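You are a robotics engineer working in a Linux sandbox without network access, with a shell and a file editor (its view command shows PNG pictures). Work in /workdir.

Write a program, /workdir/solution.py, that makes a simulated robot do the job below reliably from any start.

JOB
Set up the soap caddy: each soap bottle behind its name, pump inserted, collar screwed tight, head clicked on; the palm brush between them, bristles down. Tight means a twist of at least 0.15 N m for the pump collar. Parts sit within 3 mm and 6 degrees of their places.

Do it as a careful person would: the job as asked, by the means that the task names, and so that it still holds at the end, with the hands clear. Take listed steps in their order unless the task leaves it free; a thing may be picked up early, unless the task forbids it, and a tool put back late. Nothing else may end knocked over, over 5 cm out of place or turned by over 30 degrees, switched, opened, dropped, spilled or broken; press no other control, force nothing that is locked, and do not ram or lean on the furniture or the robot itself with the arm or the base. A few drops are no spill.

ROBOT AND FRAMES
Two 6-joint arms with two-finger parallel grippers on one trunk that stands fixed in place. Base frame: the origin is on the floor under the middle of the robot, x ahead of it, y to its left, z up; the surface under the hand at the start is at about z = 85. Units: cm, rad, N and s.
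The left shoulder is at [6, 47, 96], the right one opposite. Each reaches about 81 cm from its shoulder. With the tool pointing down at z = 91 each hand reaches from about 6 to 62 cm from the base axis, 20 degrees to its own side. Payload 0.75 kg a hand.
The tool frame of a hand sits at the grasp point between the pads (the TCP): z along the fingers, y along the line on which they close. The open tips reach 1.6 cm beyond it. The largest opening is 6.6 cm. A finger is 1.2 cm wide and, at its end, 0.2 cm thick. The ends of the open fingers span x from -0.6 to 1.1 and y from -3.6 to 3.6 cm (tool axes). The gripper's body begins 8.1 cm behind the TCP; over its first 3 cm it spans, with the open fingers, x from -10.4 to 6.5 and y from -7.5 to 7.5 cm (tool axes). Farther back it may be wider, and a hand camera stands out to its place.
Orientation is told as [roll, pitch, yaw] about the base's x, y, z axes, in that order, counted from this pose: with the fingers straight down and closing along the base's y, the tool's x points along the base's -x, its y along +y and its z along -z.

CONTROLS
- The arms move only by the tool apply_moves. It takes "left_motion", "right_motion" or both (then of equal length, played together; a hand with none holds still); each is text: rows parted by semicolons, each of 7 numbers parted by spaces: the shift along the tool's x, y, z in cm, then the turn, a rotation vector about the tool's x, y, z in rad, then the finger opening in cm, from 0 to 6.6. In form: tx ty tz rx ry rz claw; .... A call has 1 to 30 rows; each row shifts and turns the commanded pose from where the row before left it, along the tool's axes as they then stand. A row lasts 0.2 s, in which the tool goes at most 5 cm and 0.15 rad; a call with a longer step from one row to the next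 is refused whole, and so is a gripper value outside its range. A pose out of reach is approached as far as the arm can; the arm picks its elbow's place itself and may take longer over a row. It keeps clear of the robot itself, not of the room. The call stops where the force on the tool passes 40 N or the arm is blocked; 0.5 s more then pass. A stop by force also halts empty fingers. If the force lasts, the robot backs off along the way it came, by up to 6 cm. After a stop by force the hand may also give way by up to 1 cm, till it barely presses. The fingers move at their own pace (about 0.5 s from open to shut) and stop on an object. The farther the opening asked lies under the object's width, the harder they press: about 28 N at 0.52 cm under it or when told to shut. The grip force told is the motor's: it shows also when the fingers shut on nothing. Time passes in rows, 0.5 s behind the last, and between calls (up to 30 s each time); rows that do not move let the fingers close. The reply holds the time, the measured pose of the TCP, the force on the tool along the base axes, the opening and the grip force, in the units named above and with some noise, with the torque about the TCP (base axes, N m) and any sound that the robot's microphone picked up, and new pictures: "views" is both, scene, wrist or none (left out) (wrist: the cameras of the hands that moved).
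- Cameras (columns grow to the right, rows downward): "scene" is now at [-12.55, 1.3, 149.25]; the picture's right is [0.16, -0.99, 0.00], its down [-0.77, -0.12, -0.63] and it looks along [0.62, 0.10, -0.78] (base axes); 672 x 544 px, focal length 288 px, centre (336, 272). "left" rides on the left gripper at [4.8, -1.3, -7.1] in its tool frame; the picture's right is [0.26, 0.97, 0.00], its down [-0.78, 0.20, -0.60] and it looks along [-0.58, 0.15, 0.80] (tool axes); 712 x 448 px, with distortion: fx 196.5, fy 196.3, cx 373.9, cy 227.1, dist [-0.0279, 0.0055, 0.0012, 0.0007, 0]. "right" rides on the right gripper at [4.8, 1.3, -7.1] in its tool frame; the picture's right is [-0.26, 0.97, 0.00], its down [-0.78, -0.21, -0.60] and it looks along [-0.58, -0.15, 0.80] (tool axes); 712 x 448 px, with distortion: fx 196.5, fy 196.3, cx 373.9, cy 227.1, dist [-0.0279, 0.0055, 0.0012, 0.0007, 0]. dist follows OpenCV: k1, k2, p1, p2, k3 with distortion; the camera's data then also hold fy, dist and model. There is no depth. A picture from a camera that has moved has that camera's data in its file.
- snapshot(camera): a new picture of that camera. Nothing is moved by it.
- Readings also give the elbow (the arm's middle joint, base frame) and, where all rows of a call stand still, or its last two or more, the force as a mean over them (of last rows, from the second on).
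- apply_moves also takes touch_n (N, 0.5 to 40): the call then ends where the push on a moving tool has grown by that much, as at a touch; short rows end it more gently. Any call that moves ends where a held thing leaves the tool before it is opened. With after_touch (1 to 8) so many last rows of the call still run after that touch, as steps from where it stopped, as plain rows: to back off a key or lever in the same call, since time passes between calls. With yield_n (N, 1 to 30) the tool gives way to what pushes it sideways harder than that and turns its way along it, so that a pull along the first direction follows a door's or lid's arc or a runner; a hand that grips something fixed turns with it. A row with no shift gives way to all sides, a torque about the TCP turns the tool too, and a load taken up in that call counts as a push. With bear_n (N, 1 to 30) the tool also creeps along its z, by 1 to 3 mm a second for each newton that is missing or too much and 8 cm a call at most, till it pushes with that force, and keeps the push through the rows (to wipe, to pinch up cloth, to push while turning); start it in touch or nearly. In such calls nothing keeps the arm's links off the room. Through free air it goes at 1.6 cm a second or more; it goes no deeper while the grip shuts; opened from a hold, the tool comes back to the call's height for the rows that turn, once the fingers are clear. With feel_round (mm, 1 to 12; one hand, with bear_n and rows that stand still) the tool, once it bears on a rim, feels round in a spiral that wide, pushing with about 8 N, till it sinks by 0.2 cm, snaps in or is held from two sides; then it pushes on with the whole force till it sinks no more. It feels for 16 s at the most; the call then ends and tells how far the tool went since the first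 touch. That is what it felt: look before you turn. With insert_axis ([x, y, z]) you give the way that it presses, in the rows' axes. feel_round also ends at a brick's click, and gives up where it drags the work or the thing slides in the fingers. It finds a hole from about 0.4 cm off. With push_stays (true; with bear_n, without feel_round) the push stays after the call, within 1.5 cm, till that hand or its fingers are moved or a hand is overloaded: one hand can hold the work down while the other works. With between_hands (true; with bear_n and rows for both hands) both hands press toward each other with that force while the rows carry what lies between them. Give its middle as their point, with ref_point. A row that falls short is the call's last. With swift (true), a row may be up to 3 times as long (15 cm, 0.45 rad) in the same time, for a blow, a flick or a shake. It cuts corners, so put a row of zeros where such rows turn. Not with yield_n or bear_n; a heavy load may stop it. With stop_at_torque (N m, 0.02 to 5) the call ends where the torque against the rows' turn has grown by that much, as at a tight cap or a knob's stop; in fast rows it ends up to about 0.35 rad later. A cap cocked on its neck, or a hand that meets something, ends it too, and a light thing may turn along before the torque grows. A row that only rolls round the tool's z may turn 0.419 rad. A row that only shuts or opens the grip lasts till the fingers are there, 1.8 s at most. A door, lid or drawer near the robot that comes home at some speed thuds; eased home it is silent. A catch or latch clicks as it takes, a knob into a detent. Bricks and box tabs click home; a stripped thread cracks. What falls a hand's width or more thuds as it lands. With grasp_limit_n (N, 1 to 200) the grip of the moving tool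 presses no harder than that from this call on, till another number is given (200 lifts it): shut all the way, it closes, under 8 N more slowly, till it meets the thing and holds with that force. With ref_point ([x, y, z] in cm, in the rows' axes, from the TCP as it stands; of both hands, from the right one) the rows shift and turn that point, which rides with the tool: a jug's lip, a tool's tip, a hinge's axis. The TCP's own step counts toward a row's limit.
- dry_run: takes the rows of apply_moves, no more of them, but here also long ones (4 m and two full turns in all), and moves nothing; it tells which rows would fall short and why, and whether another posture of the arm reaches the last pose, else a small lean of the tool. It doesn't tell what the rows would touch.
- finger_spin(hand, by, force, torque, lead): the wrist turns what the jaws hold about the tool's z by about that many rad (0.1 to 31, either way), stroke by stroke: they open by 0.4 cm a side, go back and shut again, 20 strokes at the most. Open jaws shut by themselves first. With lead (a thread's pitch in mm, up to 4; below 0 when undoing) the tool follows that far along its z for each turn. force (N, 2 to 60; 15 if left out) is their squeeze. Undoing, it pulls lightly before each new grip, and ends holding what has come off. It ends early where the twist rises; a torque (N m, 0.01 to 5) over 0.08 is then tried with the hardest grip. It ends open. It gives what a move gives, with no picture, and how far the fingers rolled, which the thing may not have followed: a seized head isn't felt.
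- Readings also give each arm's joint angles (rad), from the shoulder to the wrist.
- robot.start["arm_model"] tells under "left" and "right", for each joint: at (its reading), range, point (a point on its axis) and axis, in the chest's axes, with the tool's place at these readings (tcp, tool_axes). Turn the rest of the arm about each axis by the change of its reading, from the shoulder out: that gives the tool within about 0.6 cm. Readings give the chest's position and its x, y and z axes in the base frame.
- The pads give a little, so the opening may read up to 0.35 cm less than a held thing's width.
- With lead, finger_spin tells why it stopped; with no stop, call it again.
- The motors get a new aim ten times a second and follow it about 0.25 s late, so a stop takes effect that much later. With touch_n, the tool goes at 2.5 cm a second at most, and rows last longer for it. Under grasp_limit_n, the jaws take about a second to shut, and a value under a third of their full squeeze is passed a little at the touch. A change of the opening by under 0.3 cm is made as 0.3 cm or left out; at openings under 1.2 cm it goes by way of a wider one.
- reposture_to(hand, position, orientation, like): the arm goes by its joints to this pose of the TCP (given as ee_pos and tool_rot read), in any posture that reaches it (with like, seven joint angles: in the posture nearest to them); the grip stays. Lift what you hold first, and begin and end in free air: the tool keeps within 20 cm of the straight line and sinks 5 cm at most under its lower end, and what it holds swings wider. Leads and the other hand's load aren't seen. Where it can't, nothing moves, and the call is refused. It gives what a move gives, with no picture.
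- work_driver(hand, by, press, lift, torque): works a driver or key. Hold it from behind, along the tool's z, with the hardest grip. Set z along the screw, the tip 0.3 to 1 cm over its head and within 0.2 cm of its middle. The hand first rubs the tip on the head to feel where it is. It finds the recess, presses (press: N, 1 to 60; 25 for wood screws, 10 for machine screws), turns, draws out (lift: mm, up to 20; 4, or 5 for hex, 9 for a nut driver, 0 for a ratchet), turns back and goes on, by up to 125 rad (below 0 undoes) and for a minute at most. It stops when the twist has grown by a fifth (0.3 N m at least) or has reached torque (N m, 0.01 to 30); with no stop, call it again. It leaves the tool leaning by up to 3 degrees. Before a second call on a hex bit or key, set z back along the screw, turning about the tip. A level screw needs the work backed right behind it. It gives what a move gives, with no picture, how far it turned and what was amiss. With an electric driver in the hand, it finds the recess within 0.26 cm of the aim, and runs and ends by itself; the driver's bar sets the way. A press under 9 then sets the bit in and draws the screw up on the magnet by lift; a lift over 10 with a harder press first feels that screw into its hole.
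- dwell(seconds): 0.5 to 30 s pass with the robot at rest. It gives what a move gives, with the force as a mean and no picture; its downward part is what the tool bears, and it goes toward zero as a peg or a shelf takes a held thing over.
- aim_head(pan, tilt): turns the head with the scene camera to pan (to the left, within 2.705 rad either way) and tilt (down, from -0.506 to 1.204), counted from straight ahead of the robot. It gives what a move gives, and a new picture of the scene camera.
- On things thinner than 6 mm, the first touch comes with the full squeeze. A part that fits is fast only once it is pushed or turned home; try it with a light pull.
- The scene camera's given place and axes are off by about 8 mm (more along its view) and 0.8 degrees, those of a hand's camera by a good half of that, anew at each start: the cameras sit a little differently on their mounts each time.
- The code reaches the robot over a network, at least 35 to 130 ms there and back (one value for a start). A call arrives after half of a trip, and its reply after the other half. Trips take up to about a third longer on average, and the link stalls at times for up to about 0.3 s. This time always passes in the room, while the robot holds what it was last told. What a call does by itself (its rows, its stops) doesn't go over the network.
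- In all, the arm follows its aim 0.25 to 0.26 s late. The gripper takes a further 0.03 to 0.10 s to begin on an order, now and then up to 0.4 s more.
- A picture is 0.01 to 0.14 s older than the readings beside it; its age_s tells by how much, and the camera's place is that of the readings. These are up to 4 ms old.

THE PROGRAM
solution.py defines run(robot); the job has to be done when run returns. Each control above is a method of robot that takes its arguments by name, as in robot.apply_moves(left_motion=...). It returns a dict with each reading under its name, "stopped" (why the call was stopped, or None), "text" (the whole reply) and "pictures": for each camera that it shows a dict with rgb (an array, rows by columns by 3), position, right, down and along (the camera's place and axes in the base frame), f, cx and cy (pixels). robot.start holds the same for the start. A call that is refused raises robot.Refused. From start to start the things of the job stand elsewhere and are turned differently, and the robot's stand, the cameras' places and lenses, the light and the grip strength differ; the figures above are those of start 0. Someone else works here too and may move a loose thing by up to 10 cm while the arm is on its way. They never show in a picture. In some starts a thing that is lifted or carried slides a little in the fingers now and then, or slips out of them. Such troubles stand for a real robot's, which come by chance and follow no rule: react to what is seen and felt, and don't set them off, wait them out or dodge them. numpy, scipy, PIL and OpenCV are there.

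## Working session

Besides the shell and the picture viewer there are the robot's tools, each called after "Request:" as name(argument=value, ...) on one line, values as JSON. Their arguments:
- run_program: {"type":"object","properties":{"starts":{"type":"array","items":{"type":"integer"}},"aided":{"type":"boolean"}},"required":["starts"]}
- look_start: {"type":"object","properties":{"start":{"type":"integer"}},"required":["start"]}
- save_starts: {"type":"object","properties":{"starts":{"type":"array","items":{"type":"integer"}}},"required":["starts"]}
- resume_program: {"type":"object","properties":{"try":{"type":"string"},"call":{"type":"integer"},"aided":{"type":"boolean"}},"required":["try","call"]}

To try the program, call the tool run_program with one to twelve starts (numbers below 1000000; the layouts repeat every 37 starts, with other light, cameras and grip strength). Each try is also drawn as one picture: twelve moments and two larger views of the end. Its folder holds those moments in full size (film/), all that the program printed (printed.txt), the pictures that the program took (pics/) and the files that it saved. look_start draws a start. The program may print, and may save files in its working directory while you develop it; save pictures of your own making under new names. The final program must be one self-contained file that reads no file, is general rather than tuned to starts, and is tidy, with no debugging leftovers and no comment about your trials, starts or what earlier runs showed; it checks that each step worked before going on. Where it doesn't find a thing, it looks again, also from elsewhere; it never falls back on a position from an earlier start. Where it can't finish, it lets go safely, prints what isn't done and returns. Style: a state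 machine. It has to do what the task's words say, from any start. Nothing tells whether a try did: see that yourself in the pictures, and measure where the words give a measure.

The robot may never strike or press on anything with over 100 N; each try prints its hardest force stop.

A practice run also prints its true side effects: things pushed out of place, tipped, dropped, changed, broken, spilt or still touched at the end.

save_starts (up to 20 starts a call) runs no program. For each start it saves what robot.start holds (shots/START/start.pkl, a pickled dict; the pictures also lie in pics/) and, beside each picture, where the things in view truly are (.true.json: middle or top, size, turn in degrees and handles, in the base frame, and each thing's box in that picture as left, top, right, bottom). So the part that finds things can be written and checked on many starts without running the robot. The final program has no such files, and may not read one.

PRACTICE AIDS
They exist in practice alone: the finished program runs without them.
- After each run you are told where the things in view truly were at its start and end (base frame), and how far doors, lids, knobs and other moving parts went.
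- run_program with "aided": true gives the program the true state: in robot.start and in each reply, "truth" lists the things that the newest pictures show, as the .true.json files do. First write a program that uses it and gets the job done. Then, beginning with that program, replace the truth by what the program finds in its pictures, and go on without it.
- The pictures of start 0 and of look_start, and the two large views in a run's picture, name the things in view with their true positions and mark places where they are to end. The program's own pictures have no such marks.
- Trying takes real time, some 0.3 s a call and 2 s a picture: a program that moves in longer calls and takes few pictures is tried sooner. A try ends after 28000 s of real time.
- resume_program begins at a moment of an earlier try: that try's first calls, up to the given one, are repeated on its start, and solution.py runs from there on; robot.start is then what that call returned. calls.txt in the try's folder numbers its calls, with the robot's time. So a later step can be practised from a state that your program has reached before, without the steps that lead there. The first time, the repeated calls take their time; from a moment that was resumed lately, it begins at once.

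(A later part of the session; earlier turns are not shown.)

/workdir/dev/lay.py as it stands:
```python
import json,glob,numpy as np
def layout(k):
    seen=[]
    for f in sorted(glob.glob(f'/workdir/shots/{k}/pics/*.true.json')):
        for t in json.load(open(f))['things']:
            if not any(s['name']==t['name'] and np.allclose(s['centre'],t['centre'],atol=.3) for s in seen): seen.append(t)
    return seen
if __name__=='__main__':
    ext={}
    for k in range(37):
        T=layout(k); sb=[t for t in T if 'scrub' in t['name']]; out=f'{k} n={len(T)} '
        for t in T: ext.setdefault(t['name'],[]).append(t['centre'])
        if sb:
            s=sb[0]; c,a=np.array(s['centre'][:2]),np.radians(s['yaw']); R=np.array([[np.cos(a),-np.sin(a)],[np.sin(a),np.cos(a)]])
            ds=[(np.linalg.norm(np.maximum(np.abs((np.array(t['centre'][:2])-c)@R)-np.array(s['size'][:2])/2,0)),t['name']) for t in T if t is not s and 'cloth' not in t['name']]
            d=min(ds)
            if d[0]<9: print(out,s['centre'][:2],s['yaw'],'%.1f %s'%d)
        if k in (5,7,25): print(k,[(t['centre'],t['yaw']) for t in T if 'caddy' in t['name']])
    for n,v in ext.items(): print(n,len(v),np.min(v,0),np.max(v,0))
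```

```bash
cd /workdir && sed -n 341,700p src/g_job.py; cat dev/build.sh dev/harness.py dev/res.sh; cat dev/e11.py 2>/dev/null || cat e11.py
```

```text
            moved = Thing(part.kind, spot)
            if part.kind == self.step.kind:
                onward = self.way_to_seat(moved, obstacles, 3.0)
            else:
                collar = Thing("collar", spot + (SEAT_HEIGHT["insert"] + SEAT_HEIGHT["collar"] - THREAD_TRAVEL) * UP)
                onward = plan_twist(self.arms, moved, collar, obstacles + [moved])
            if onward.cost < best[0]:
                way = plan_transfer(picks, moved, obstacles, 2.0)
                best = min(best, (way.cost + onward.cost, way, spot), key=lambda entry: entry[0])
            if best[0] < 5:
                break
        if best[1] is None:
            raise Setback(f"no hand can bring the {part.kind} to where it is needed")
        return self.begin(part, *best[1:])

    def turn_over(self, part):
        """Plan to stand a fallen part on a free spot; or else to lay it on its side there, or to bring it there as it lies."""
        near = WITHIN_REACH + [0, 0.4 * part.foot[1]]
        spots, others = self.scene.free_spots(self.overview, 5.0 + part.shape.height / 4, near)[:7], self.scene.things(part)
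        stages = [STANDING] * (part.kind != "insert") + [LYING] * (part.tilt() > 2.3) + [[None]]
        for obstacles in (others, [thing for thing in others if thing.shape.height > 2.5]):
            picks = plan_picks(self.arms, part, part.entry_in(GRIPS), obstacles, 3.0)
            for tips in stages:
                options = []
                for spot, tip in product(spots, tips):
                    attitude = (lambda hold: part.axes) if tip is None else partial(Hold.tipped, angle=tip)
                    way = plan_transfer(picks, Thing(part.kind, spot), others, 2.0, lambda hold: hold.laid(attitude(hold), part.shape))
                    if way.cost < 14:
                        options.append((way.cost + 3 * (tip or 0), way, spot, attitude(way.spun_hold())))
                if options:
                    return self.begin(part, *min(options, key=lambda option: option[0])[1:])
        raise Setback(f"no hand can take the {part.kind} as it lies")

    # States: seeking a part

    def seek(self):
        """Look for a missing part from above: where it was last, where the head's camera hints at it, then all over."""
        part, searched = self.scene.missing[0], []
        seats, hints = self.free_seats(part.kind), self.scene.guesses(part.kind, self.overview, WORK_MIDDLE, WORK_EXTENT)
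        hints = [pose.middle() for _, pose in sorted(hints, key=lambda hint: -hint[0])[:3]]
        for spot in [part.middle(), *hints, *(seat for _, seat in seats), *product((38, 58), (0, 20, -20, 40), [0])]:
            spot = np.r_[spot[:2], COUNTER]
            if any(norm(spot - other) < 5 for other in searched):
                continue
            searched.append(spot)
            score, pose = self.look_down(part, spot, 12.0, COUNTER + 18, seats)
            if score > HOPEFUL:
                score, pose = self.look_down(part, np.r_[pose.middle()[:2], COUNTER], 2.5, COUNTER + 10 + 0.6 * part.shape.height, seats)
                if score > CONVINCING:
                    self.scene.regain(part, pose, seats)
                    return State.CHOOSE
        self.scene.missing.remove(part)
        self.setbacks[self.step] += 2
        raise Setback(f"no {part.kind} is in sight")

    def look_down(self, part, spot, extent, floor, seats):
        """Look at the counter round a spot from several sides. Returns the part's likeliest pose, and how likely it is."""
        marks, views = spot + circle(1, 0.7 * extent + part.shape.height / 3, np.arange(12.0)), []
        for arm in sorted(self.arms, key=lambda arm: norm(arm.shoulder - spot)):
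            postures, _ = lookouts(arm, marks, self.scene.things(), floor, self.setbacks[self.step])
            if len(postures) and len(views) < 3:
                self.park(arm.partner)
                for posture in spread_out(arm, postures, spot, 4):
                    with suppress(Setback):
                        self.go(arm, posture)
                        views.append(arm.look())
        return self.scene.identify(part, views, spot, extent, [seat for _, seat in seats]) if len(views) > 1 else (0.0, part)

    # States: moving a part

    def pick(self):
        if not self.grasp(self.part):
            return State.CHOOSE
        self.take_up(self.way.arm, self.part)
        return State.CARRY

    def grasp(self, part):
        """Close the fingers on a part. Returns False if it has moved so far that a new plan is needed."""
        arm, way, grip = self.way.arm, self.way, self.way.hold.grip
        planned_point, planned_axes = way.tool_on(part)
        self.park(arm.partner)
        arm.opening = grip.opening
        views = self.watch(arm, part, *way.tool_on(part, 5.0))
        for back in (BACK_OFF, 3.0):
            if not views:
                self.lose_sight_of(part)
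            point, axes = way.tool_on(part)
            if norm(point - planned_point) > 2.5 or norm(turn_vector(axes @ planned_axes.T)) > 0.35:
                return False
            if back == BACK_OFF:
                self.go(arm, arm.postures(*way.tool_on(part, back)))
            else:
                arm.follow(arm.line(*way.tool_on(part, back), step=1.5))
                views = views if self.scene.locate(part, views + [arm.look()]) else None
        if not views:
            self.lose_sight_of(part)
        if norm(way.tool_on(part)[0] - point) > 1.0:
            self.back_away(arm, way.away)
            return False
        point, axes = way.tool_on(part)
        arm.follow(arm.line(point, axes), rest=1)
        arm.settle(point, axes, 0.18, 0.2, 3)
        arm.grip(0)
        if abs(arm.gap - grip.width) > 0.6 or arm.gap < SHUT:
            raise Setback(f"the fingers did not close on the {part.kind}")
        return True

    def lose_sight_of(self, part):
        if self.scene.lineage(part)[0].kind != "caddy":
            self.scene.lose(part)
        raise Setback(f"the {part.kind} is not where it was seen")

    def take_up(self, arm, part):
        """Note how the fingers hold the part, and lift it clear."""
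        view, rise, grip = arm.look(), self.rise_of(part), self.way.hold.grip
        point, axes = arm.pose()
        centred = part.moved(axes[:, 1] * ((point - part.on_axis(grip.height)) @ axes[:, 1] + grip.pad[1]))
        self.hold_share, pose = fit(centred, [view], self.scene.others(part), (0.04, 0.06, 0.04, 0.01, 0.01, 0.05), axes, grip.height)
        part.place(pose.foot, pose.axes)
        self.scene.remove(part)
        self.scene.held, self.hold = part, Hold(grip, part.local(point), part.axes.T @ axes)
        view.free = uncovered(view, part.family())
        arm.follow(arm.line(point + rise * UP, axes))

    def carry(self):
        arm, part, depth = self.way.arm, self.part, self.entry_depth()
        way = plan_approach(arm, self.goal(), self.final_hold(), self.scene.things(), depth + 1.5, False)
        if np.isinf(way.cost):
            return self.put_down()
        self.way = way
        if self.spot is None:
            point, axes = way.tool_on(self.goal())
            if not self.watch(arm, self.base_of(self.step), point + (depth + 2.0) * UP, axes):
                raise Setback(f"the seat of the {part.kind} is not where it was seen")
            if norm(way.tool_on(self.goal())[0] - point) > 2.0:
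                return State.CARRY
        return State.SEAT

    def put_down(self):
        """Choose a free spot for the part in the hand."""
        arm, part = self.way.arm, self.part
        spots = self.scene.free_spots(self.overview, 7.0, WITHIN_REACH + [0, 12 * arm.side])[:10]
        for tip, spot in product(STANDING * (part.kind != "insert") + LYING, spots):
            hold = self.hold.laid(self.hold.tipped(tip), part.shape)
            way = plan_approach(arm, Thing(part.kind, spot), hold, self.scene.things(), 2.0, False)
            if way.cost < 9:
                self.way, self.spot, self.attitude = way, spot, self.hold.tipped(tip)
                return State.SEAT
        raise Setback(f"there is no place for the {part.kind}")

    def seat(self):
        arm, part, depth = self.way.arm, self.part, self.entry_depth()
        slack = {"head": CLICK_TRAVEL + 0.4, "collar": 1.3}.get(part.kind, 0.8) if self.spot is None else 1.5
        nudges = [np.zeros(3)] * 2 + [0.12 * (1 + k // 4) * circle(0, 1, np.array([2.4 * k]))[0] for k in range(5)]
        point, axes = self.way.tool_on(self.goal())
        self.go(arm, arm.postures(point + (depth + 2.0) * UP, axes))
        for nudge in nudges:
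            view = self.look(arm)
            if self.spot is None:
                self.scene.refine(self.base_of(self.step), view)
            point, axes = self.way._replace(hold=self.final_hold()).tool_on(self.goal())
            point = point + nudge
            over = point + (min(depth, 2.8 if part.kind == "collar" else depth) + 0.6) * UP
            arm.follow(arm.line(point + (depth + 0.8) * UP, axes), rest=1)
            arm.follow(arm.line(over, axes), rest=1)
            arm.settle(over, axes, 0.07 if part.kind in ("collar", "head") else 0.13, 0.35, 6)
            arm.heard = ""
            if self.lower(arm, point, axes) < slack:
                part.fast = part.kind == "head" and self.spot is None and self.press(arm, (15, 20, 24))
                return State.LET_GO
            arm.relax()
            arm.follow(arm.line(point + (depth + 1.5) * UP, axes))
        if self.spot is not None:
            raise Setback(f"the {part.kind} cannot be put down")
        self.setbacks[self.step] += 1
        return self.put_down()

    def let_go(self):
        arm, part = self.way.arm, self.part
        arm.relax()
        part.place(*self.hold.thing_at(*arm.pose()))
        arm.grip(self.hold.grip.opening)
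        if self.spot is not None and (part.fallen or self.attitude[2, 2] < 1):
            self.setbacks[self.step] += 1
            self.scene.lose(part)
            self.back_away(arm, self.way.away, BACK_OFF)
            return State.SURVEY
        self.scene.held, part.fallen = None, False
        part.straighten(self.goal().foot)
        part.set_aside = self.spot is not None and part.kind != self.step.kind
        (self.base_of(self.step).carries if self.spot is None else self.scene.loose).append(part)
        share, rise = self.inspect(arm, part)
        if self.spot is None and (share < 0.2 or rise > 1.3):
            self.scene.lose(part)
            raise Setback(f"the {part.kind} does not sit in its place")
        return State.SURVEY

    def inspect(self, arm, part):
        """Draw the hand back from a part. Returns how well the part shows, and how far it stands above its place."""
        self.back_away(arm, self.way.away, 3.0)
        share, pose = fit(part, [arm.look()], self.scene.others(part), (0.2, 0.2, 0.4, 0.02, 0.02, 0.05))
        self.back_away(arm, self.way.away, BACK_OFF - 3.0)
        return share, pose.foot[2] - part.foot[2]

    # States: making parts fast

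    def brace(self):
        if np.isinf(self.twist.cost):
            raise Setback("the hands cannot both reach the bottle")
        bottle, way = self.scene.one(self.step.bottle), self.twist.brace
        arm, turner = way.arm, self.twist.turner
        collar = Thing("collar", self.seat_of(self.step) - THREAD_TRAVEL * UP)
        planned = bottle.middle()
        arm.opening, turner.arm.opening = OPEN, COLLAR_GRIP.opening
        self.go(arm, arm.postures(*way.tool_on(Thing(bottle.kind, bottle.foot), 7.0)))
        if not self.scene.locate(bottle, [arm.look()]):
            raise Setback("the bottle is not where it was seen")
        if norm(bottle.middle() - planned) > 2.0:
            return State.SURVEY
        point, axes = way.tool_on(Thing(bottle.kind, bottle.foot))
        arm.follow(arm.line(point, axes), rest=1)
        arm.settle(point, axes, 0.15, 0.3, 3)
        arm.grip(0)
        if abs(arm.gap - BRACE_GRIP.width) > 0.6:
            raise Setback("the fingers did not close on the bottle")
        arm.follow(arm.joints[None], rest=1, push=6.0)
        self.go(turner.arm, turner.arm.postures(*turner.tool_on(collar, 6.0)))
        view = turner.arm.look()
        for thing in (bottle, bottle.part("insert")):
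            self.scene.refine(thing, view)
        return State.SCREW

    def take_collar(self, way, collar):
        """Close the fingers on a collar, higher up if they catch the bottle, and lower if they miss."""
        for _ in range(3):
            way.arm.settle(*way.tool_on(collar), 0.2, 0.2, 3)
            way.arm.grip(0)
            excess = way.arm.gap - COLLAR_GRIP.width
            if abs(excess) < 0.4:
                return
            way.arm.grip(COLLAR_GRIP.opening)
            collar.place(collar.foot + 0.3 * np.sign(excess) * UP, collar.axes)
        raise Setback("the fingers did not close on the collar")

    def screw(self):
        _, brace, turner, last_spin = self.twist
        arm, bottle, collar = turner.arm, self.scene.one(self.step.bottle), self.seated(self.step)
        home = Thing("collar", bottle.on_axis(SEAT_HEIGHT["insert"] + SEAT_HEIGHT["collar"] - THREAD_TRAVEL / 2))
        spins, pitch = np.linspace(turner.spin, last_spin, int((turner.spin - last_spin) / 0.07) + 2, retstep=True)
        arm.follow(arm.line(*turner.tool_on(home)), rest=1)
        most = max(collar.turned, THREAD_TURN) + 1.5 * np.pi
        while not collar.fast and collar.turned < most:
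            self.take_collar(turner, home)
            stroke, done = arm.solve(*turner.hold.spun(spins).tool_on(home), arm.joints), 1
            arm.anchor()
            while done < len(stroke) and not collar.fast:
                rows = stroke[done:done + max(3, int((collar.turned - 0.93 * THREAD_TURN) / pitch))]
                arm.follow(rows, rest=2, touching=True, push=4.0)
                done, collar.turned = done + len(rows), collar.turned - len(rows) * pitch
                collar.fast = (arm.torque[2] - brace.arm.torque[2]) / 2 > TWIST_WANTED
            arm.relax()
            arm.grip(COLLAR_GRIP.opening)
            if not collar.fast:
                arm.follow(stroke[-2::-1][len(stroke) % 2::2], rest=1)
        self.back_away(arm, -arm.pose()[1][:, 2])
        self.park(arm)
        brace.arm.relax()
        brace.arm.grip(OPEN)
        self.back_away(brace.arm, brace.away, 7.0)
        if not collar.fast:
            raise Setback("the collar does not get tight")
        collar.place(bottle.part("insert").on_axis(SEAT_HEIGHT["collar"] - THREAD_TRAVEL), np.eye(3))
        return State.SURVEY

    def click(self):
        """Take hold of a head that sits on its stem without having clicked, and press it home."""
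        head, grip = self.seated(self.step), GRIPS["head"][0]
        self.way = min((plan_approach(arm, head, grip.hold(lean), self.scene.things(head), 1.0, True)
                        for arm, lean in product(self.arms, LEANS[:5])), key=lambda way: way.cost)
        if np.isinf(self.way.cost):
            raise Setback("no hand can reach the head")
        if not self.grasp(head):
            return State.CHOOSE
        arm = self.way.arm
        arm.heard = ""
        head.fast = self.press(arm, (10, 18, 24, 30))
        arm.relax()
        arm.grip(grip.opening)
        head.place(self.seat_of(self.step), head.axes)
        share, rise = self.inspect(arm, head)
        head.fast = head.fast or (share > GOOD_SHARE and rise < CLICK_TRAVEL / 2)
        if not head.fast:
            raise Setback("the head does not click on")
        return State.SURVEY

    # States: ending

    def free_hand(self, arm):
        if arm.opening == 0 and not len(self.load_of(arm)):
            arm.relax()
            arm.grip(min(OPEN, arm.gap + 2.5))
            self.back_away(arm, -arm.pose()[1][:, 2], 5.0)

    def recover(self):
        """Free the hands, but keep hold of a part that is being carried."""
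        if self.scene.held and self.way.arm.gap < SHUT:
            self.part.place(*self.hold.thing_at(*self.way.arm.pose()))
            self.scene.lose(self.part)
        for arm in self.arms:
            self.free_hand(arm)
        return State.SURVEY if self.steps else State.FIND_CADDY

    def finish(self):
        """Set down what is still held, clear the hands, and tell what is left undone."""
        with suppress(Setback, self.robot.Refused):
            if self.scene.held:
                self.put_down()
                self.seat()
                self.let_go()
        for arm in self.arms:
            with suppress(Setback, self.robot.Refused):
                self.free_hand(arm)
                self.park(arm)
        for step in self.steps or ["set up the caddy"]:
            if not self.steps or not self.is_done(step):
                print(f"Not done: {step}")
        return State.DONE


def run(robot):
    Job(robot).run()
#!/bin/bash
# build.sh [python lines appended]   |  build.sh final
cd /workdir; cat src/*.py dev/devlib.py dev/harness.py > dev/all.py
if [ "$1" = final ]; then cat src/*.py > solution.py; else (cat dev/all.py; for a in "$@"; do echo "$a"; done) > solution.py; fi
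python3 -m py_compile solution.py


# ---- development harness
import io, os, traceback, zlib
class _P(pickle.Pickler):
    def persistent_id(s, o):
        if isinstance(o, Rec): return ('robot',)
        if isinstance(o, Shape): return ('shape', next(k for k, v in SHAPES.items() if v is o))
        if isinstance(o, type) and globals().get(o.__name__) is o and o.__module__ == View.__module__: return ('class', o.__name__)
class _U(pickle.Unpickler):
    def persistent_load(s, k):
        return s.robot if k[0] == 'robot' else SHAPES[k[1]] if k[0] == 'shape' else globals()[k[1]]
def _vget(s):
    d = {k: v for k, v in s.__dict__.items() if k not in ('colour', 'channels', 'rgb', 'free')}
    d['_png'] = cv2.imencode('.jpg', s.rgb, [1, 97])[1]; d['_free'] = cv2.imencode('.png', np.uint8(s.free))[1]; return d
def _vset(s, d):
    s.rgb = cv2.imdecode(d.pop('_png'), 1); s.free = np.float32(cv2.imdecode(d.pop('_free'), 0)); s.__dict__.update(d)
    s.colour = cv2.GaussianBlur(s.rgb.astype(np.float32), (0, 0), 0.7); s.channels = {}
View.__getstate__, View.__setstate__ = _vget, _vset
Arm.__getstate__ = lambda s: {k: v for k, v in s.__dict__.items() if k != 'reply'}
def dump(o, path):
    with open(path, 'wb') as f: _P(f).dump(o)
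def undump(path, robot=None):
    u = _U(open(path, 'rb')); u.robot = robot; return u.load()
def true_foot(t):
    k = KINDS[t['name']]; c = np.array(t['centre'], float)
    if k == 'head': a = np.radians(t['yaw'] - 90); c = c - 1.2 * np.array([np.cos(a), np.sin(a), 0])
    return np.r_[c[:2], t['foot_top_z'][0]]
def versus(rep, th):
    ts = [t for t in rep.get('truth') or [] if KINDS.get(t['name']) == th.kind]
    if not ts: return ''
    t = min(ts, key=lambda t: norm(true_foot(t) - th.foot)); e = np.r_[(th.middle() - true_foot(t))[:2], th.foot[2] - true_foot(t)[2]] * 10
    if norm(e) > 130: return f'{th.kind}:?'
    yaw = ''
    if th.kind in ('caddy', 'stand', 'head'):
        p = 360 if th.kind == 'head' else 180
        yaw = ' y%.0f' % ((np.degrees(np.arctan2(th.axes[1, 0], th.axes[0, 0])) - t['yaw'] + (90 if th.kind == 'head' else 0) + p / 2) % p - p / 2)
    return f"{th.kind}:{e[0]:.1f},{e[1]:.1f},{e[2]:.1f}{yaw}" + (f" t{t.get('tilt')}" if (t.get('tilt') or 0) > 1.5 else '')
def spy(owner, name, after):
    old = getattr(owner, name) if isinstance(owner, type) else owner[name]
    def new(*a, **k):
        r = old(*a, **k); after(r, *a, **k); return r
    setattr(owner, name, new) if isinstance(owner, type) else owner.__setitem__(name, new)
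R = None
def say(*a): log(f'  [{R.n if R else 0}]', *a)
def install(robot):
    global R
    R = robot
    spy(Scene, 'locate', lambda r, s, th, views: say('locate', r, len(views), *[versus(R.seen, t) for t in s.lineage(th)]))
    spy(Scene, 'refine', lambda r, s, th, v: say('refine', versus(R.seen, th)))
    spy(Scene, 'take_stock', lambda r, s, v: say('stock', *[versus(R.seen, t) for t in s.things()]))
    spy(Job, 'check_hold', lambda r, j, a, v: say('hold', a.gap, round(j.hold_share, 2), versus(R.seen, j.scene.held), 'tilt %.1f' % np.degrees(j.scene.held.tilt())))
    spy(Job, 'lower', lambda r, j, a, p, ax: say('lower', round(r, 2), 'xy', (a.pose()[0] - p)[:2], 'F', a.force))
    spy(Job, 'press', lambda r, j, a, p: say('press', r, 'F', a.force))
    spy(Arm, 'follow', lambda r, a, path, rest=0, touching=False, push=0: push and say('follow', a.name, a.pose()[0].round(2), 'yaw %.0f' % np.degrees(np.arctan2(*a.pose()[1][1::-1, 1])), a.gap, 'F', a.force, 'T', a.torque, a.partner.torque, a.heard))
    spy(Job, 'inspect', lambda r, j, a, p: say('inspect', np.round(r, 2), versus(R.seen, p)))
    spy(Arm, 'grip', lambda r, a, o: say('grip', a.name, o, a.gap))
    spy(globals(), 'name_evidence', lambda r, *a: say('names', round(r, 3)))
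    if VERBOSE: spy(globals(), 'fit', lambda r, th, views, *a, **k: say('   fit', round(r[0], 2), len(views), versus(R.seen, r[1])))
VERBOSE = True
def run(robot):
    robot = Rec(robot); install(robot)
    resume = open('/workdir/dev/resume.txt').read().split() if RESUMING else None
    if resume:
        job, first = undump(resume[0], robot); robot.n = int(os.path.basename(resume[0]).split('_')[1].split('.')[0])
        for a in job.arms: a.read(robot.start)
        first = State[resume[1] if len(resume) > 1 else first]
    else:
        job, first = Job(robot), None
    t0 = time.process_time()
    for st in State:
        name = st.name.lower()
        if hasattr(Job, name):
            def wrapped(self, old=getattr(Job, name), st=st):
                log(f'[{robot.n}] {st.name} {self.step or ""} t={robot.last.get("clock")} cpu={time.process_time() - t0:.0f}')
                if st.name not in ('PLAN',): dump((self, st.name), f'job_{robot.n}.{st.name}.pkl')
                if STOP(self, st): return State.DONE
                try: return old(self)
                except (Setback, robot.Refused) as e:
                    log('  SETBACK', e, [f'{f.name}:{f.lineno}' for f in traceback.extract_tb(e.__traceback__)][1:]); raise
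            setattr(Job, name, wrapped)
    try: job.run(first) if first else job.run()
    except Exception: log(traceback.format_exc()); print(traceback.format_exc()[-700:])
    log(f'end [{robot.n}] t={robot.last.get("clock")} cpu={time.process_time() - t0:.0f}')
RESUMING = False
STOP = lambda job, st: False
#!/bin/bash
# res.sh run call STATE [python lines]
cd /workdir; d=$(ls -d runs/$1); f=$(ls $d/job_$2.$3.pkl) || exit 1; echo /workdir/$f > dev/resume.txt; shift 3
bash dev/build.sh "RESUMING = True" "$@"; echo $d
def survey_drops(job):
    rng = np.random.default_rng(int(job.arms[0].joints[0] * 1e6) % 1000 + int(job.scene.one('caddy').foot[0] * 100))
    cad = job.scene.one('caddy')
    for kind in ['head', 'collar', 'head', 'collar', 'insert', 'insert', 'brush', 'dish bottle', 'hand bottle']:
      try:
        parts = [p for p in job.scene.all_of(kind) if not getattr(p, 'used', False)]
        if not parts: continue
        part = parts[0]; goal = Thing(kind, cad.at([0, 0, {'head': 15, 'collar': 12, 'insert': 4}.get(kind, .8)]))
        way = plan_transfer(job.arms, part, goal, job.scene.things(part), (job.rise_of(part), 3))
        if way.arm is None: continue
        job.way, job.part, job.spot = way, part, None
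        if not job.grasp(part): continue
        arm = way.arm; job.take_up(arm, part)
        w = plan_approach(arm, goal, job.hold, HANDLING[kind].opening, job.scene.things(), 3, False); p, ax = w.tool_on(goal)
        path = plan_route(arm, arm.postures(p + (HANDLING[kind].depth + 2) * UP, ax), job.scene.things(), job.load_of(arm))
        k = min(int(rng.integers(2, 8)), len(path)); arm.anchor(); rows = arm.rows([arm.joints] + list(path[:k + 2]))
        rows = rows[:k] + [r.rsplit(' ', 1)[0] + ' %.1f' % min(6.6, HANDLING[kind].width + 1.5) for r in rows[k:]]
        arm.opening = min(6.6, HANDLING[kind].width + 1.5); arm.send(rows); arm.forget_command(); job.scene.held = None
        at = job.hold.thing_at(*arm.pose(path[min(k, len(path) - 1)]))[0]
        job.park(arm); v = job.head_view(); ns = [R.n]
        marks = np.r_[at[:2], COUNTER] + circle(0, 11, np.arange(12.0))
        postures, shares = lookouts(arm, marks, job.scene.things(), COUNTER + 18)
        for q in postures[np.argsort(-shares)[:2]]: job.go(arm, q); arm.look(); ns.append(R.n)
        job.park(arm)
        ts = [t for n in R.hist[-7:] for t in n.get('truth') or [] if KINDS.get(t['name']) == kind]
        t = min(ts, key=lambda t: norm(np.array(t['centre'][:2]) - at[:2])) if ts else None
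        log('DROP', kind, ns, at.round(1), t and (t['centre'], t['yaw'], t.get('tilt')))
        dump((job, kind, at, ns), f'drop_{ns[0]}.pkl')
      except Setback as e:
        log('SETBACK', e); job.recover(); job.scene.held = None
        for a in job.arms: job.free_hand(a)
    return State.DONE
Job.choose = survey_drops
Rec.hist = []
_d = Rec.dump
def _dump(s, name, kw, rep): _d(s, name, kw, rep); s.hist.append({'truth': rep.get('truth') if rep.get('pictures') else None})
Rec.dump = _dump
VERBOSE = False
```

```bash
cd /workdir && ls runs | tr '\n' ' ' && cat dev/devlib.py && cat dev/off.py && ls dev
```

```text
002_start1 004_start1 005_start1 005_start11 006_start1 007_start1 008_start1 008_start11 009_start1 009_start11 010_start1 011_start1 012_start1 013_start1 014_start1 015_start1 016_start1 017_start1 018_start1 019_start1 020_start1 021_start1 022_start0 022_start12 022_start2 022_start3 022_start5 022_start6 023_start1 024_start0 024_start10 024_start12 024_start13 024_start14 024_start2 024_start4 024_start5 024_start6 024_start7 024_start8 024_start9 025_start8 026_start1 026_start11 026_start16 026_start2 026_start4 026_start9 

import pickle, time
np.set_printoptions(precision=3, suppress=True, linewidth=170)
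def log(*a): print(*a, file=open('log.txt', 'a'))
class Rec:
    def __init__(s, robot):
        s._r = robot; s.start = robot.start; s.Refused = robot.Refused; s.n = 0; s.last = s.seen = robot.start; s.f = open('rec.pkl', 'wb'); s.dump('start', {}, robot.start)
    def dump(s, name, kw, rep):
        r = dict(rep); r['pictures'] = {c: {k: v for k, v in p.items() if k != 'rgb'} for c, p in (rep.get('pictures') or {}).items()}
        pickle.dump((s.n, name, kw, r), s.f); s.f.flush()
    def __getattr__(s, name):
        def call(**kw):
            rep = getattr(s._r, name)(**kw); s.n += 1; s.dump(name, kw, rep); s.last = rep
            if rep.get('pictures'): s.seen = rep
            return rep
        return call
def things(rep, name):
    return sorted([t for t in rep['truth'] if name in t['name']], key=lambda t: -t['centre'][1])
def save_state(arms, extra=None, name='state.pkl'):
    pickle.dump(([{k: v for k, v in a.__dict__.items() if k not in ('robot', 'reply')} for a in arms], extra), open(name, 'wb'))
def load_state(robot, path):
    st, extra = pickle.load(open(path, 'rb')); arms = []
    for d in st:
        a = Arm.__new__(Arm); a.__dict__.update(d); a.robot = robot; arms.append(a)
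        if robot: a.read(robot.start)
    return arms, extra
def load_rec(run):
    import glob, os
    out = []; f = open(run + '/rec.pkl', 'rb')
    try:
        while True: out.append(pickle.load(f))
    except EOFError: pass
    files = {c: sorted(glob.glob(f'{run}/pics/*_{c}.png'), key=lambda p: int(os.path.basename(p).split('_')[0])) for c in ('left', 'right', 'scene')}
    used = dict.fromkeys(files, 0)
    for n, name, kw, rep in out:
        for c, p in rep['pictures'].items():
            p['file'] = files[c][used[c]] if used[c] < len(files[c]) else None; used[c] += 1
    return out
def rec_reply(entry):
    n, name, kw, rep = entry; rep = dict(rep)
    rep['pictures'] = {c: dict(p, rgb=cv2.imread(p['file'])[..., ::-1].copy()) for c, p in rep['pictures'].items()}
    return rep
def tr(t): return {k: v for k, v in t.items() if k not in ('box', 'name')}
def state(a, tag=''):
    p, ax = a.pose()
    log(f'[{a.robot.n}] {tag:10s}', a.name[0], p.round(2), 'gap', a.gap, 'gf', a.reply[a.name + '_finger_force'], 'F', a.force, 'T', a.reply[a.name + '_ft_torque'], (a.reply['stopped'] or '')[:70], a.reply.get('sound', '') or '')
def truth(robot, *names):
    rep = robot.snapshot(camera='scene')
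    for n in names:
        for t in things(rep, n): log('   ', t['name'], t['centre'], 'yaw', t.get('yaw'), 'tilt', t.get('tilt'), t['foot_top_z'], {k: v for k, v in t.items() if k not in ('name', 'centre', 'yaw', 'tilt', 'foot_top_z', 'size', 'box')} or '')
    return rep
def hole(caddy, k): return np.r_[caddy[:2] + 7.5 * k * np.array([np.cos(caddy[2]), np.sin(caddy[2])]), 85.4]
def brief(robot, near, *names):
    rep = robot.snapshot(camera='scene'); out = ''
    for n in names:
        ts = things(rep, n)
        if not ts: out += f' | {n} unseen'; continue
        t = min(ts, key=lambda t: norm(np.array(t['centre'][:2]) - near[:2])); out += f" | {n} {t['centre']} y{t.get('yaw'):.0f} t{t.get('tilt')} {t['foot_top_z']}"
    log('     ', out); return rep
KINDS = {'soap caddy': 'caddy', 'pump stand': 'stand', 'dish soap bottle': 'dish bottle', 'hand soap bottle': 'hand bottle', 'pump insert': 'insert', 'pump collar': 'collar', 'pump head': 'head', 'palm brush': 'brush'}
def true_things(ts):
    out = []
    for t in ts:
        if t['name'] in KINDS:
            k = KINDS[t['name']]; yaw = np.radians(t['yaw'] - (90 if k == 'head' else 0)); ax = about_z(yaw)
            out.append(Thing(k, np.r_[t['centre'][:2], t['foot_top_z'][0]] - (1.2 * ax[:, 0] if k == 'head' else 0), ax))
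    return out
def closeup(v, thing, others=(), size=300, span=None, gam=.7, centre=None):
    """upright virtual view of a thing with its outline"""
    c = thing.on_axis(thing.shape.height / 2) if centre is None else centre; span = span or max(thing.shape.height / 2, thing.shape.radius) * 1.25
    z = unit(c - v.position); x = unit(cross(z, UP)); y = cross(z, x); U, V = np.meshgrid(np.linspace(-span, span, size), np.linspace(-span, span, size))
    px = v.project(c + U[..., None] * x + V[..., None] * y).astype(np.float32)
    im = (255 * (cv2.remap(v.rgb, px[..., 0], px[..., 1], cv2.INTER_CUBIC) / 255.) ** gam).astype(np.uint8)[..., ::-1].copy()
    p = thing.outline(v, others)[0]; p = p[v.sees(p)]; d = p - v.position; d = d * (norm(c - v.position) / (d @ z))[:, None]
    for a, b in zip(d @ x, d @ y): cv2.circle(im, (int(((a + span) / 2 / span * (size - 1)) * 16), int(((b + span) / 2 / span * (size - 1)) * 16)), 12, (0, 0, 255), -1, cv2.LINE_AA, 4)
    return im
def sheet(ims, cols, name='/workdir/dev/g.png'):
    ims = list(ims) + [0 * ims[0]] * (-len(ims) % cols)
    cv2.imwrite(name, np.vstack([np.hstack(ims[k:k + cols]) for k in range(0, len(ims), cols)]))

class Still:
    def __init__(s, start): s.start = start
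def old_arms(run='/workdir/runs/009_start1'):
    st, caddy = pickle.load(open(run + '/state.pkl', 'rb')); start = rec_reply(load_rec(run)[0]); arms = []
    for d in st:
        a = Arm(Still(start), d['name']); a.errors = d['errors']; a.given_mount = d['given_mount']; arms.append(a)
    return arms, caddy
import sys, glob; sys.path.insert(0, '/workdir/dev')
from all import *
import all as A
class Run:
    def __init__(s, name, start='*'):
        s.dir = glob.glob(f'/workdir/runs/{int(name):03d}_start{start}')[0]; s.rec = load_rec(s.dir); s.first = 0
        js = sorted(glob.glob(s.dir + '/job_*.pkl'), key=os.path.getmtime); s.jobs = [(int(os.path.basename(j)[4:].split('.')[0]), j) for j in js]
        s.by = {e[0]: e for e in s.rec}
    def job(s, n, state=''):
        return undump([j for k, j in s.jobs if k <= n and state in j][-1])[0]
    def reply(s, n): return rec_reply(s.by[n])
    def view(s, job, n):
        rep = s.reply(n); cam = list(rep['pictures'])[0]
        if cam == 'scene':
            v = View(rep['pictures']['scene']); v.position, v.axes = job.head_camera or (v.position, v.axes); return v
        for a in job.arms: a.read(rep)
        return job.arms[cam == 'right'].view_in(rep)
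    def looks(s, a=0, b=10**9): return [e[0] for e in s.rec if e[3]['pictures'] and a <= e[0] <= b and e[0]]
def overlay(v, things, scale=1.0, gam=.7, mask=True):
    im = (255 * (v.rgb / 255.) ** gam).astype(np.uint8)[..., ::-1].copy()
    if mask: im[v.free < .5] = im[v.free < .5] * .6 + [50, 0, 0]
    im = cv2.resize(im, None, fx=scale, fy=scale, interpolation=cv2.INTER_CUBIC if scale > 1 else cv2.INTER_AREA)
    for t in things:
        p = t.outline(v, [o for o in things if o is not t])[0]
        if not len(p): continue
        p = p[v.sees(p)] if len(p) else p
        if not len(p): continue
        for a, b in (v.project(p) + .5) * scale - .5: cv2.circle(im, (int(a * 16), int(b * 16)), 12, (0, 0, 255), -1, cv2.LINE_AA, 4)
    return im
def trace(r, j, name, a, b, ref=np.zeros(3)):
    arm = j.arms[name == 'right']
    for n in range(a, b + 1):
        if n not in r.by or name + '_ee_pos' not in r.by[n][3]: continue
        e = r.by[n]; arm.read(e[3]); p, ax = arm.pose()
        print(n, (p - ref).round(2), 'gap', arm.gap, 'F', arm.force.round(1), 'T', arm.torque, 'q', arm.joints.round(2), 'rows', len(e[2].get(name + '_motion', '').split(';')) * (name + '_motion' in e[2]), e[3].get('heard', ''), list(e[3]['pictures']))

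Thing.fallen = False
all.py
build.sh
cam.py
devlib.py
drops.py
e1.py
e10.py
e11.py
e2.py
e3.py
e4.py
e5.py
e6.py
e7.py
e8.py
e9.py
ed.py
g.png
g2.png
grid.py
harness.py
kin.py
lay.py
lib0.py
m1.png
mont.py
off.py
oldall.py
reach.py
res.sh
resume.txt
t1.py
t10.py
t11.py
t12.py
t13.py
t14.py
t15.py
t16.py
t17.py
t18.py
t19.py
t2.py
t20.py
t21.py
t22.py
t23.py
t3.py
t4.py
t5.py
t6.py
t7.py
t8.py
t9.py
tab.py
u1.py
u10.py
u11.py
u12.py
u13.py
u14.py
u15.py
u16.py
u2.py
u3.py
u4.py
u5.py
u6.py
u7.py
u8.py
u9.py
v1.py
v2.py
v3.py
v4.py
v4.txt
vis.py
```

```bash
cd /workdir && python3 - <<'E'
import json,glob
for f in sorted(glob.glob('shots/3/pics/*scene*.true.json')):
    d=json.load(open(f)); print(f)
    ts = d if isinstance(d,list) else d.get('things',d)
    for t in ts: print({k:v for k,v in t.items() if k!='box'})
E
cat dev/t22.py; cat dev/v4.py
```

```text
shots/3/pics/000_scene.true.json
{'name': 'soap caddy', 'centre': [49.0, 7.6, 86.5], 'size': [22.0, 7.0, 3.0], 'yaw': -90.0, 'tilt': 0, 'foot_top_z': [85.0, 88.0]}
{'name': 'dish soap bottle', 'centre': [50.6, 40.3, 90.8], 'size': [5.2, 5.2, 11.6], 'yaw': 29.0, 'tilt': 0, 'foot_top_z': [85.0, 96.6]}
{'name': 'pump insert', 'centre': [55.0, -14.1, 91.9], 'size': [2.5, 2.5, 12.1], 'yaw': -94.0, 'tilt': 0, 'foot_top_z': [85.9, 98.0]}
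{'name': 'hand soap bottle', 'centre': [48.2, 29.0, 90.8], 'size': [5.2, 5.2, 11.6], 'yaw': -89.0, 'tilt': 0, 'foot_top_z': [85.0, 96.6]}
{'name': 'pump insert', 'centre': [54.6, -19.7, 91.9], 'size': [2.5, 2.5, 12.1], 'yaw': -94.0, 'tilt': 0, 'foot_top_z': [85.9, 98.0]}
{'name': 'palm brush', 'centre': [45.1, -21.3, 88.7], 'size': [4.4, 4.4, 7.4], 'yaw': -25.0, 'tilt': 0, 'foot_top_z': [85.0, 92.4]}
{'name': 'pump collar', 'centre': [37.7, 11.9, 85.9], 'size': [3.4, 3.4, 1.8], 'yaw': 105.0, 'tilt': 0, 'foot_top_z': [85.0, 86.8]}
{'name': 'pump head', 'centre': [37.0, 3.3, 86.1], 'size': [2.4, 4.8, 2.2], 'yaw': 47.0, 'tilt': 0, 'foot_top_z': [85.0, 87.2]}
{'name': 'pump collar', 'centre': [36.2, 18.2, 85.9], 'size': [3.4, 3.4, 1.8], 'yaw': -73.0, 'tilt': 0, 'foot_top_z': [85.0, 86.8]}
{'name': 'pump head', 'centre': [36.5, -6.5, 86.1], 'size': [2.4, 4.8, 2.2], 'yaw': 22.0, 'tilt': 0, 'foot_top_z': [85.0, 87.2]}
{'name': 'scrubbing brush', 'centre': [65.7, 28.1, 89.2], 'size': [16.3, 6.3, 8.4], 'yaw': -20.0, 'tilt': 0, 'foot_top_z': [85.0, 93.4], 'handles': [[64.8, 28.4, 92.5]]}
from all import *
from lay import layout
from multiprocessing import Pool
import sys
def world(k):
    W=true_things(layout(k)); ins=[t for t in W if t.kind=='insert']
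    if not any(t.kind=='stand' for t in W):
        d=unit(ins[0].foot-ins[1].foot); W.append(Thing('stand',np.r_[(ins[0].foot+ins[1].foot)[:2]/2,85],about_z(np.arctan2(d[1],d[0]))))
    return W
def one(k):
    st=pickle.load(open(f'../shots/{k}/start.pkl','rb')); arms=[Arm(Still(st),n) for n in('left','right')]; arms[0].partner,arms[1].partner=arms[1],arms[0]
    for a in arms:
        p=np.array([32,42*a.side,116.]); a.joints=a.postures(p,leaning(a.heading_to(p),.3))
    W=world(k); cad=[t for t in W if t.kind=='caddy'][0]; loose=[t for t in W if t.kind not in('caddy','stand')]; out=f'{k:2d} '; t0=time.time()
    def tr(kind,foot):
        nonlocal out
        res=[]
        for p in [t for t in loose if t.kind==kind]:
            g=Thing(kind,foot); d=HANDLING[kind].depth+1.2
            res.append((plan_transfer(arms,p,g,[t for t in W if t is not p],(9.7 if kind=='insert' else 3,d)),p))
        a,p=min(res,key=lambda r:r[0].cost); loose.remove(p); p.place(foot,about_z(np.random.default_rng(k).uniform(0,6.3)) if kind=='head' else np.eye(3))
        out+=f"{kind[0]}{a.arm.name[0].upper()}{np.arccos(-a.hold.axes[2,2]):.1f}/{a.cost:.0f} " if a.arm else f'{kind[0]}--XX-- '
        return p
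    holes=sorted([('dish bottle',cad.at([-7.5,0,.8])),('hand bottle',cad.at([7.5,0,.8]))],key=lambda h:-h[1][1])
    for kind,h in holes:
        b=tr(kind,h); i=tr('insert',h+3.1*UP); c=tr('collar',h+10.5*UP); b.carries=[i]; i.carries=[c]
        tw=plan_twist(arms,b,c,W); out+=f"T{tw.turner.arm.name[0].upper()}{np.arccos(-tw.turner.hold.axes[2,2]):.1f}:{np.degrees(tw.turner.spin-tw.last_spin):.0f}/{tw.cost:.0f} | " if tw.brace else 'T--XX-- | '
    for kind,h in holes: tr('head',h+13.9*UP)
    tr('brush',cad.at([0,0,.8]))
    return out+'%.0fs'%(time.time()-t0)
if __name__=='__main__':
    print('\n'.join(Pool(2).map(one,[int(a) for a in sys.argv[1:]] or range(37))))
# offline planning for fallen parts
from t22 import *
Thing.fallen=False
def why(job,part):
    obs=job.scene.things(part); res=[]
    for o,name in((obs,'all'),([],'none')):
        P=[(c+p().cost,p()) for c,p in plan_picks(job.arms,part,part.entry_in(GRIPS),o,3.)]; c,p=min(P,key=lambda e:e[0]); res.append(f'{name}:{c:.1f}'+(f'/{p.arm.name[0]}{np.arctan2(-p.hold.axes[2,0],-p.hold.axes[2,2]):.1f} n{sum(np.isfinite(c) for c,_ in P)}' if c<99 else ''))
    sk=part.at(part.shape.skin); res+=[f'{t.kind}{t.distance(sk,9.).min():.1f}' for t in obs if t.distance(sk,9.).min()<8]
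    return ' '+' '.join(res)+' '
def one(a):
    k,kind=a; rng=np.random.default_rng(k*7+len(kind))
    st=pickle.load(open(f'../shots/{k}/start.pkl','rb')); job=Job(Still(st))
    for a in job.arms:
        p=np.array([33,42*a.side,116.]); a.joints=a.postures(p,leaning(a.heading_to(p),.3))
    job.overview=View(st['pictures']['scene']); job.overview.colour*=0
    W=world(k); job.scene.loose=W; cad=job.scene.one('caddy'); job.holes={'dish bottle':-7.5,'hand bottle':7.5,'brush':0}
    if 'bottle' not in kind:
        for b in ('dish bottle','hand bottle'):
            t=job.scene.one(b); W.remove(t); t.place(cad.at([job.holes[b],0,.8]),np.eye(3)); cad.carries.append(t)
    part=job.scene.one(kind); W.remove(part); job.step=Step('seat',kind,'dish bottle' if kind in SEAT_HEIGHT else kind)
    if kind in('collar','head'): job.scene.one('dish bottle').carries=[Thing('insert',job.scene.one('dish bottle').on_axis(3.1))]
    for _ in range(100):
        spot=np.r_[part.foot[:2]*.7+cad.foot[:2]*.3+rng.normal(0,6,2),85]; cl=list(resting_poses(kind,spot)); cl=cl[:1] if kind=='insert' else cl[1:]
        cl=cl[rng.integers(len(cl))]; p=cl[rng.integers(len(cl))]
        if spot[0]>29 and min(t.distance(p.at(p.shape.skin),1.).min() for t in job.scene.things())>0: break
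    near=min(t.distance(p.at(p.shape.skin),5.).min() for t in job.scene.things())
    part=p; out=f'{k:2d} {kind} {spot[:2].round(0)} near {near:.1f} t{np.degrees(p.tilt()):.0f} y{np.degrees(np.arctan2(p.axes[1,2],p.axes[0,2])):.0f}: '; t0=time.time()
    W.append(part); job.spare_parts=lambda:[part]
    for _ in range(4):
        try: job.plan()
        except Setback as e:
            out+='XXXX'+why(job,part); break
        h=job.way.spun_hold(); out+=f'{job.way.arm.name[0]} l{np.arctan2(-h.axes[2,0],-h.axes[2,2]):.1f} h{h.grip.height} tip{np.arccos(np.clip(job.attitude[2,2],-1,1)):.1f} c{job.way.cost:.1f} | '
        if job.spot is None or job.attitude[2,2]>.9: break
        W.remove(part); g=Thing(kind,job.spot); hl=h.laid(job.attitude,part.shape); w=plan_approach(job.way.arm,g,hl,job.scene.things(),1.5,False)
        f,ax=h.thing_at(*w.tool_on(g)); cl=[p for c in resting_poses(kind,job.spot) for p in c]; part=max(cl,key=lambda p:p.axes[:,2]@ax[:,2]+(kind=='head')*p.axes[:,0]@ax[:,0]-(kind=='insert')*abs(p.tilt()-1.47)); W.append(part)
    else: out+='LOOP'
    return out+'%.0fs'%(time.time()-t0)
if __name__=='__main__':
    print('\n'.join(Pool(2).map(one,[(k,kind) for kind in sys.argv[2:] for k in range(0,37,int(sys.argv[1]))],1)))
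```

```bash
cd /workdir && sed -i "s/'palm brush': 'brush'}/'palm brush': 'brush', 'scrubbing brush': 'scrubber'}/" dev/devlib.py && bash dev/build.sh "STOP = lambda job, st: sum(job.setbacks.values()) >= 9"
```

```text
(no output)
```

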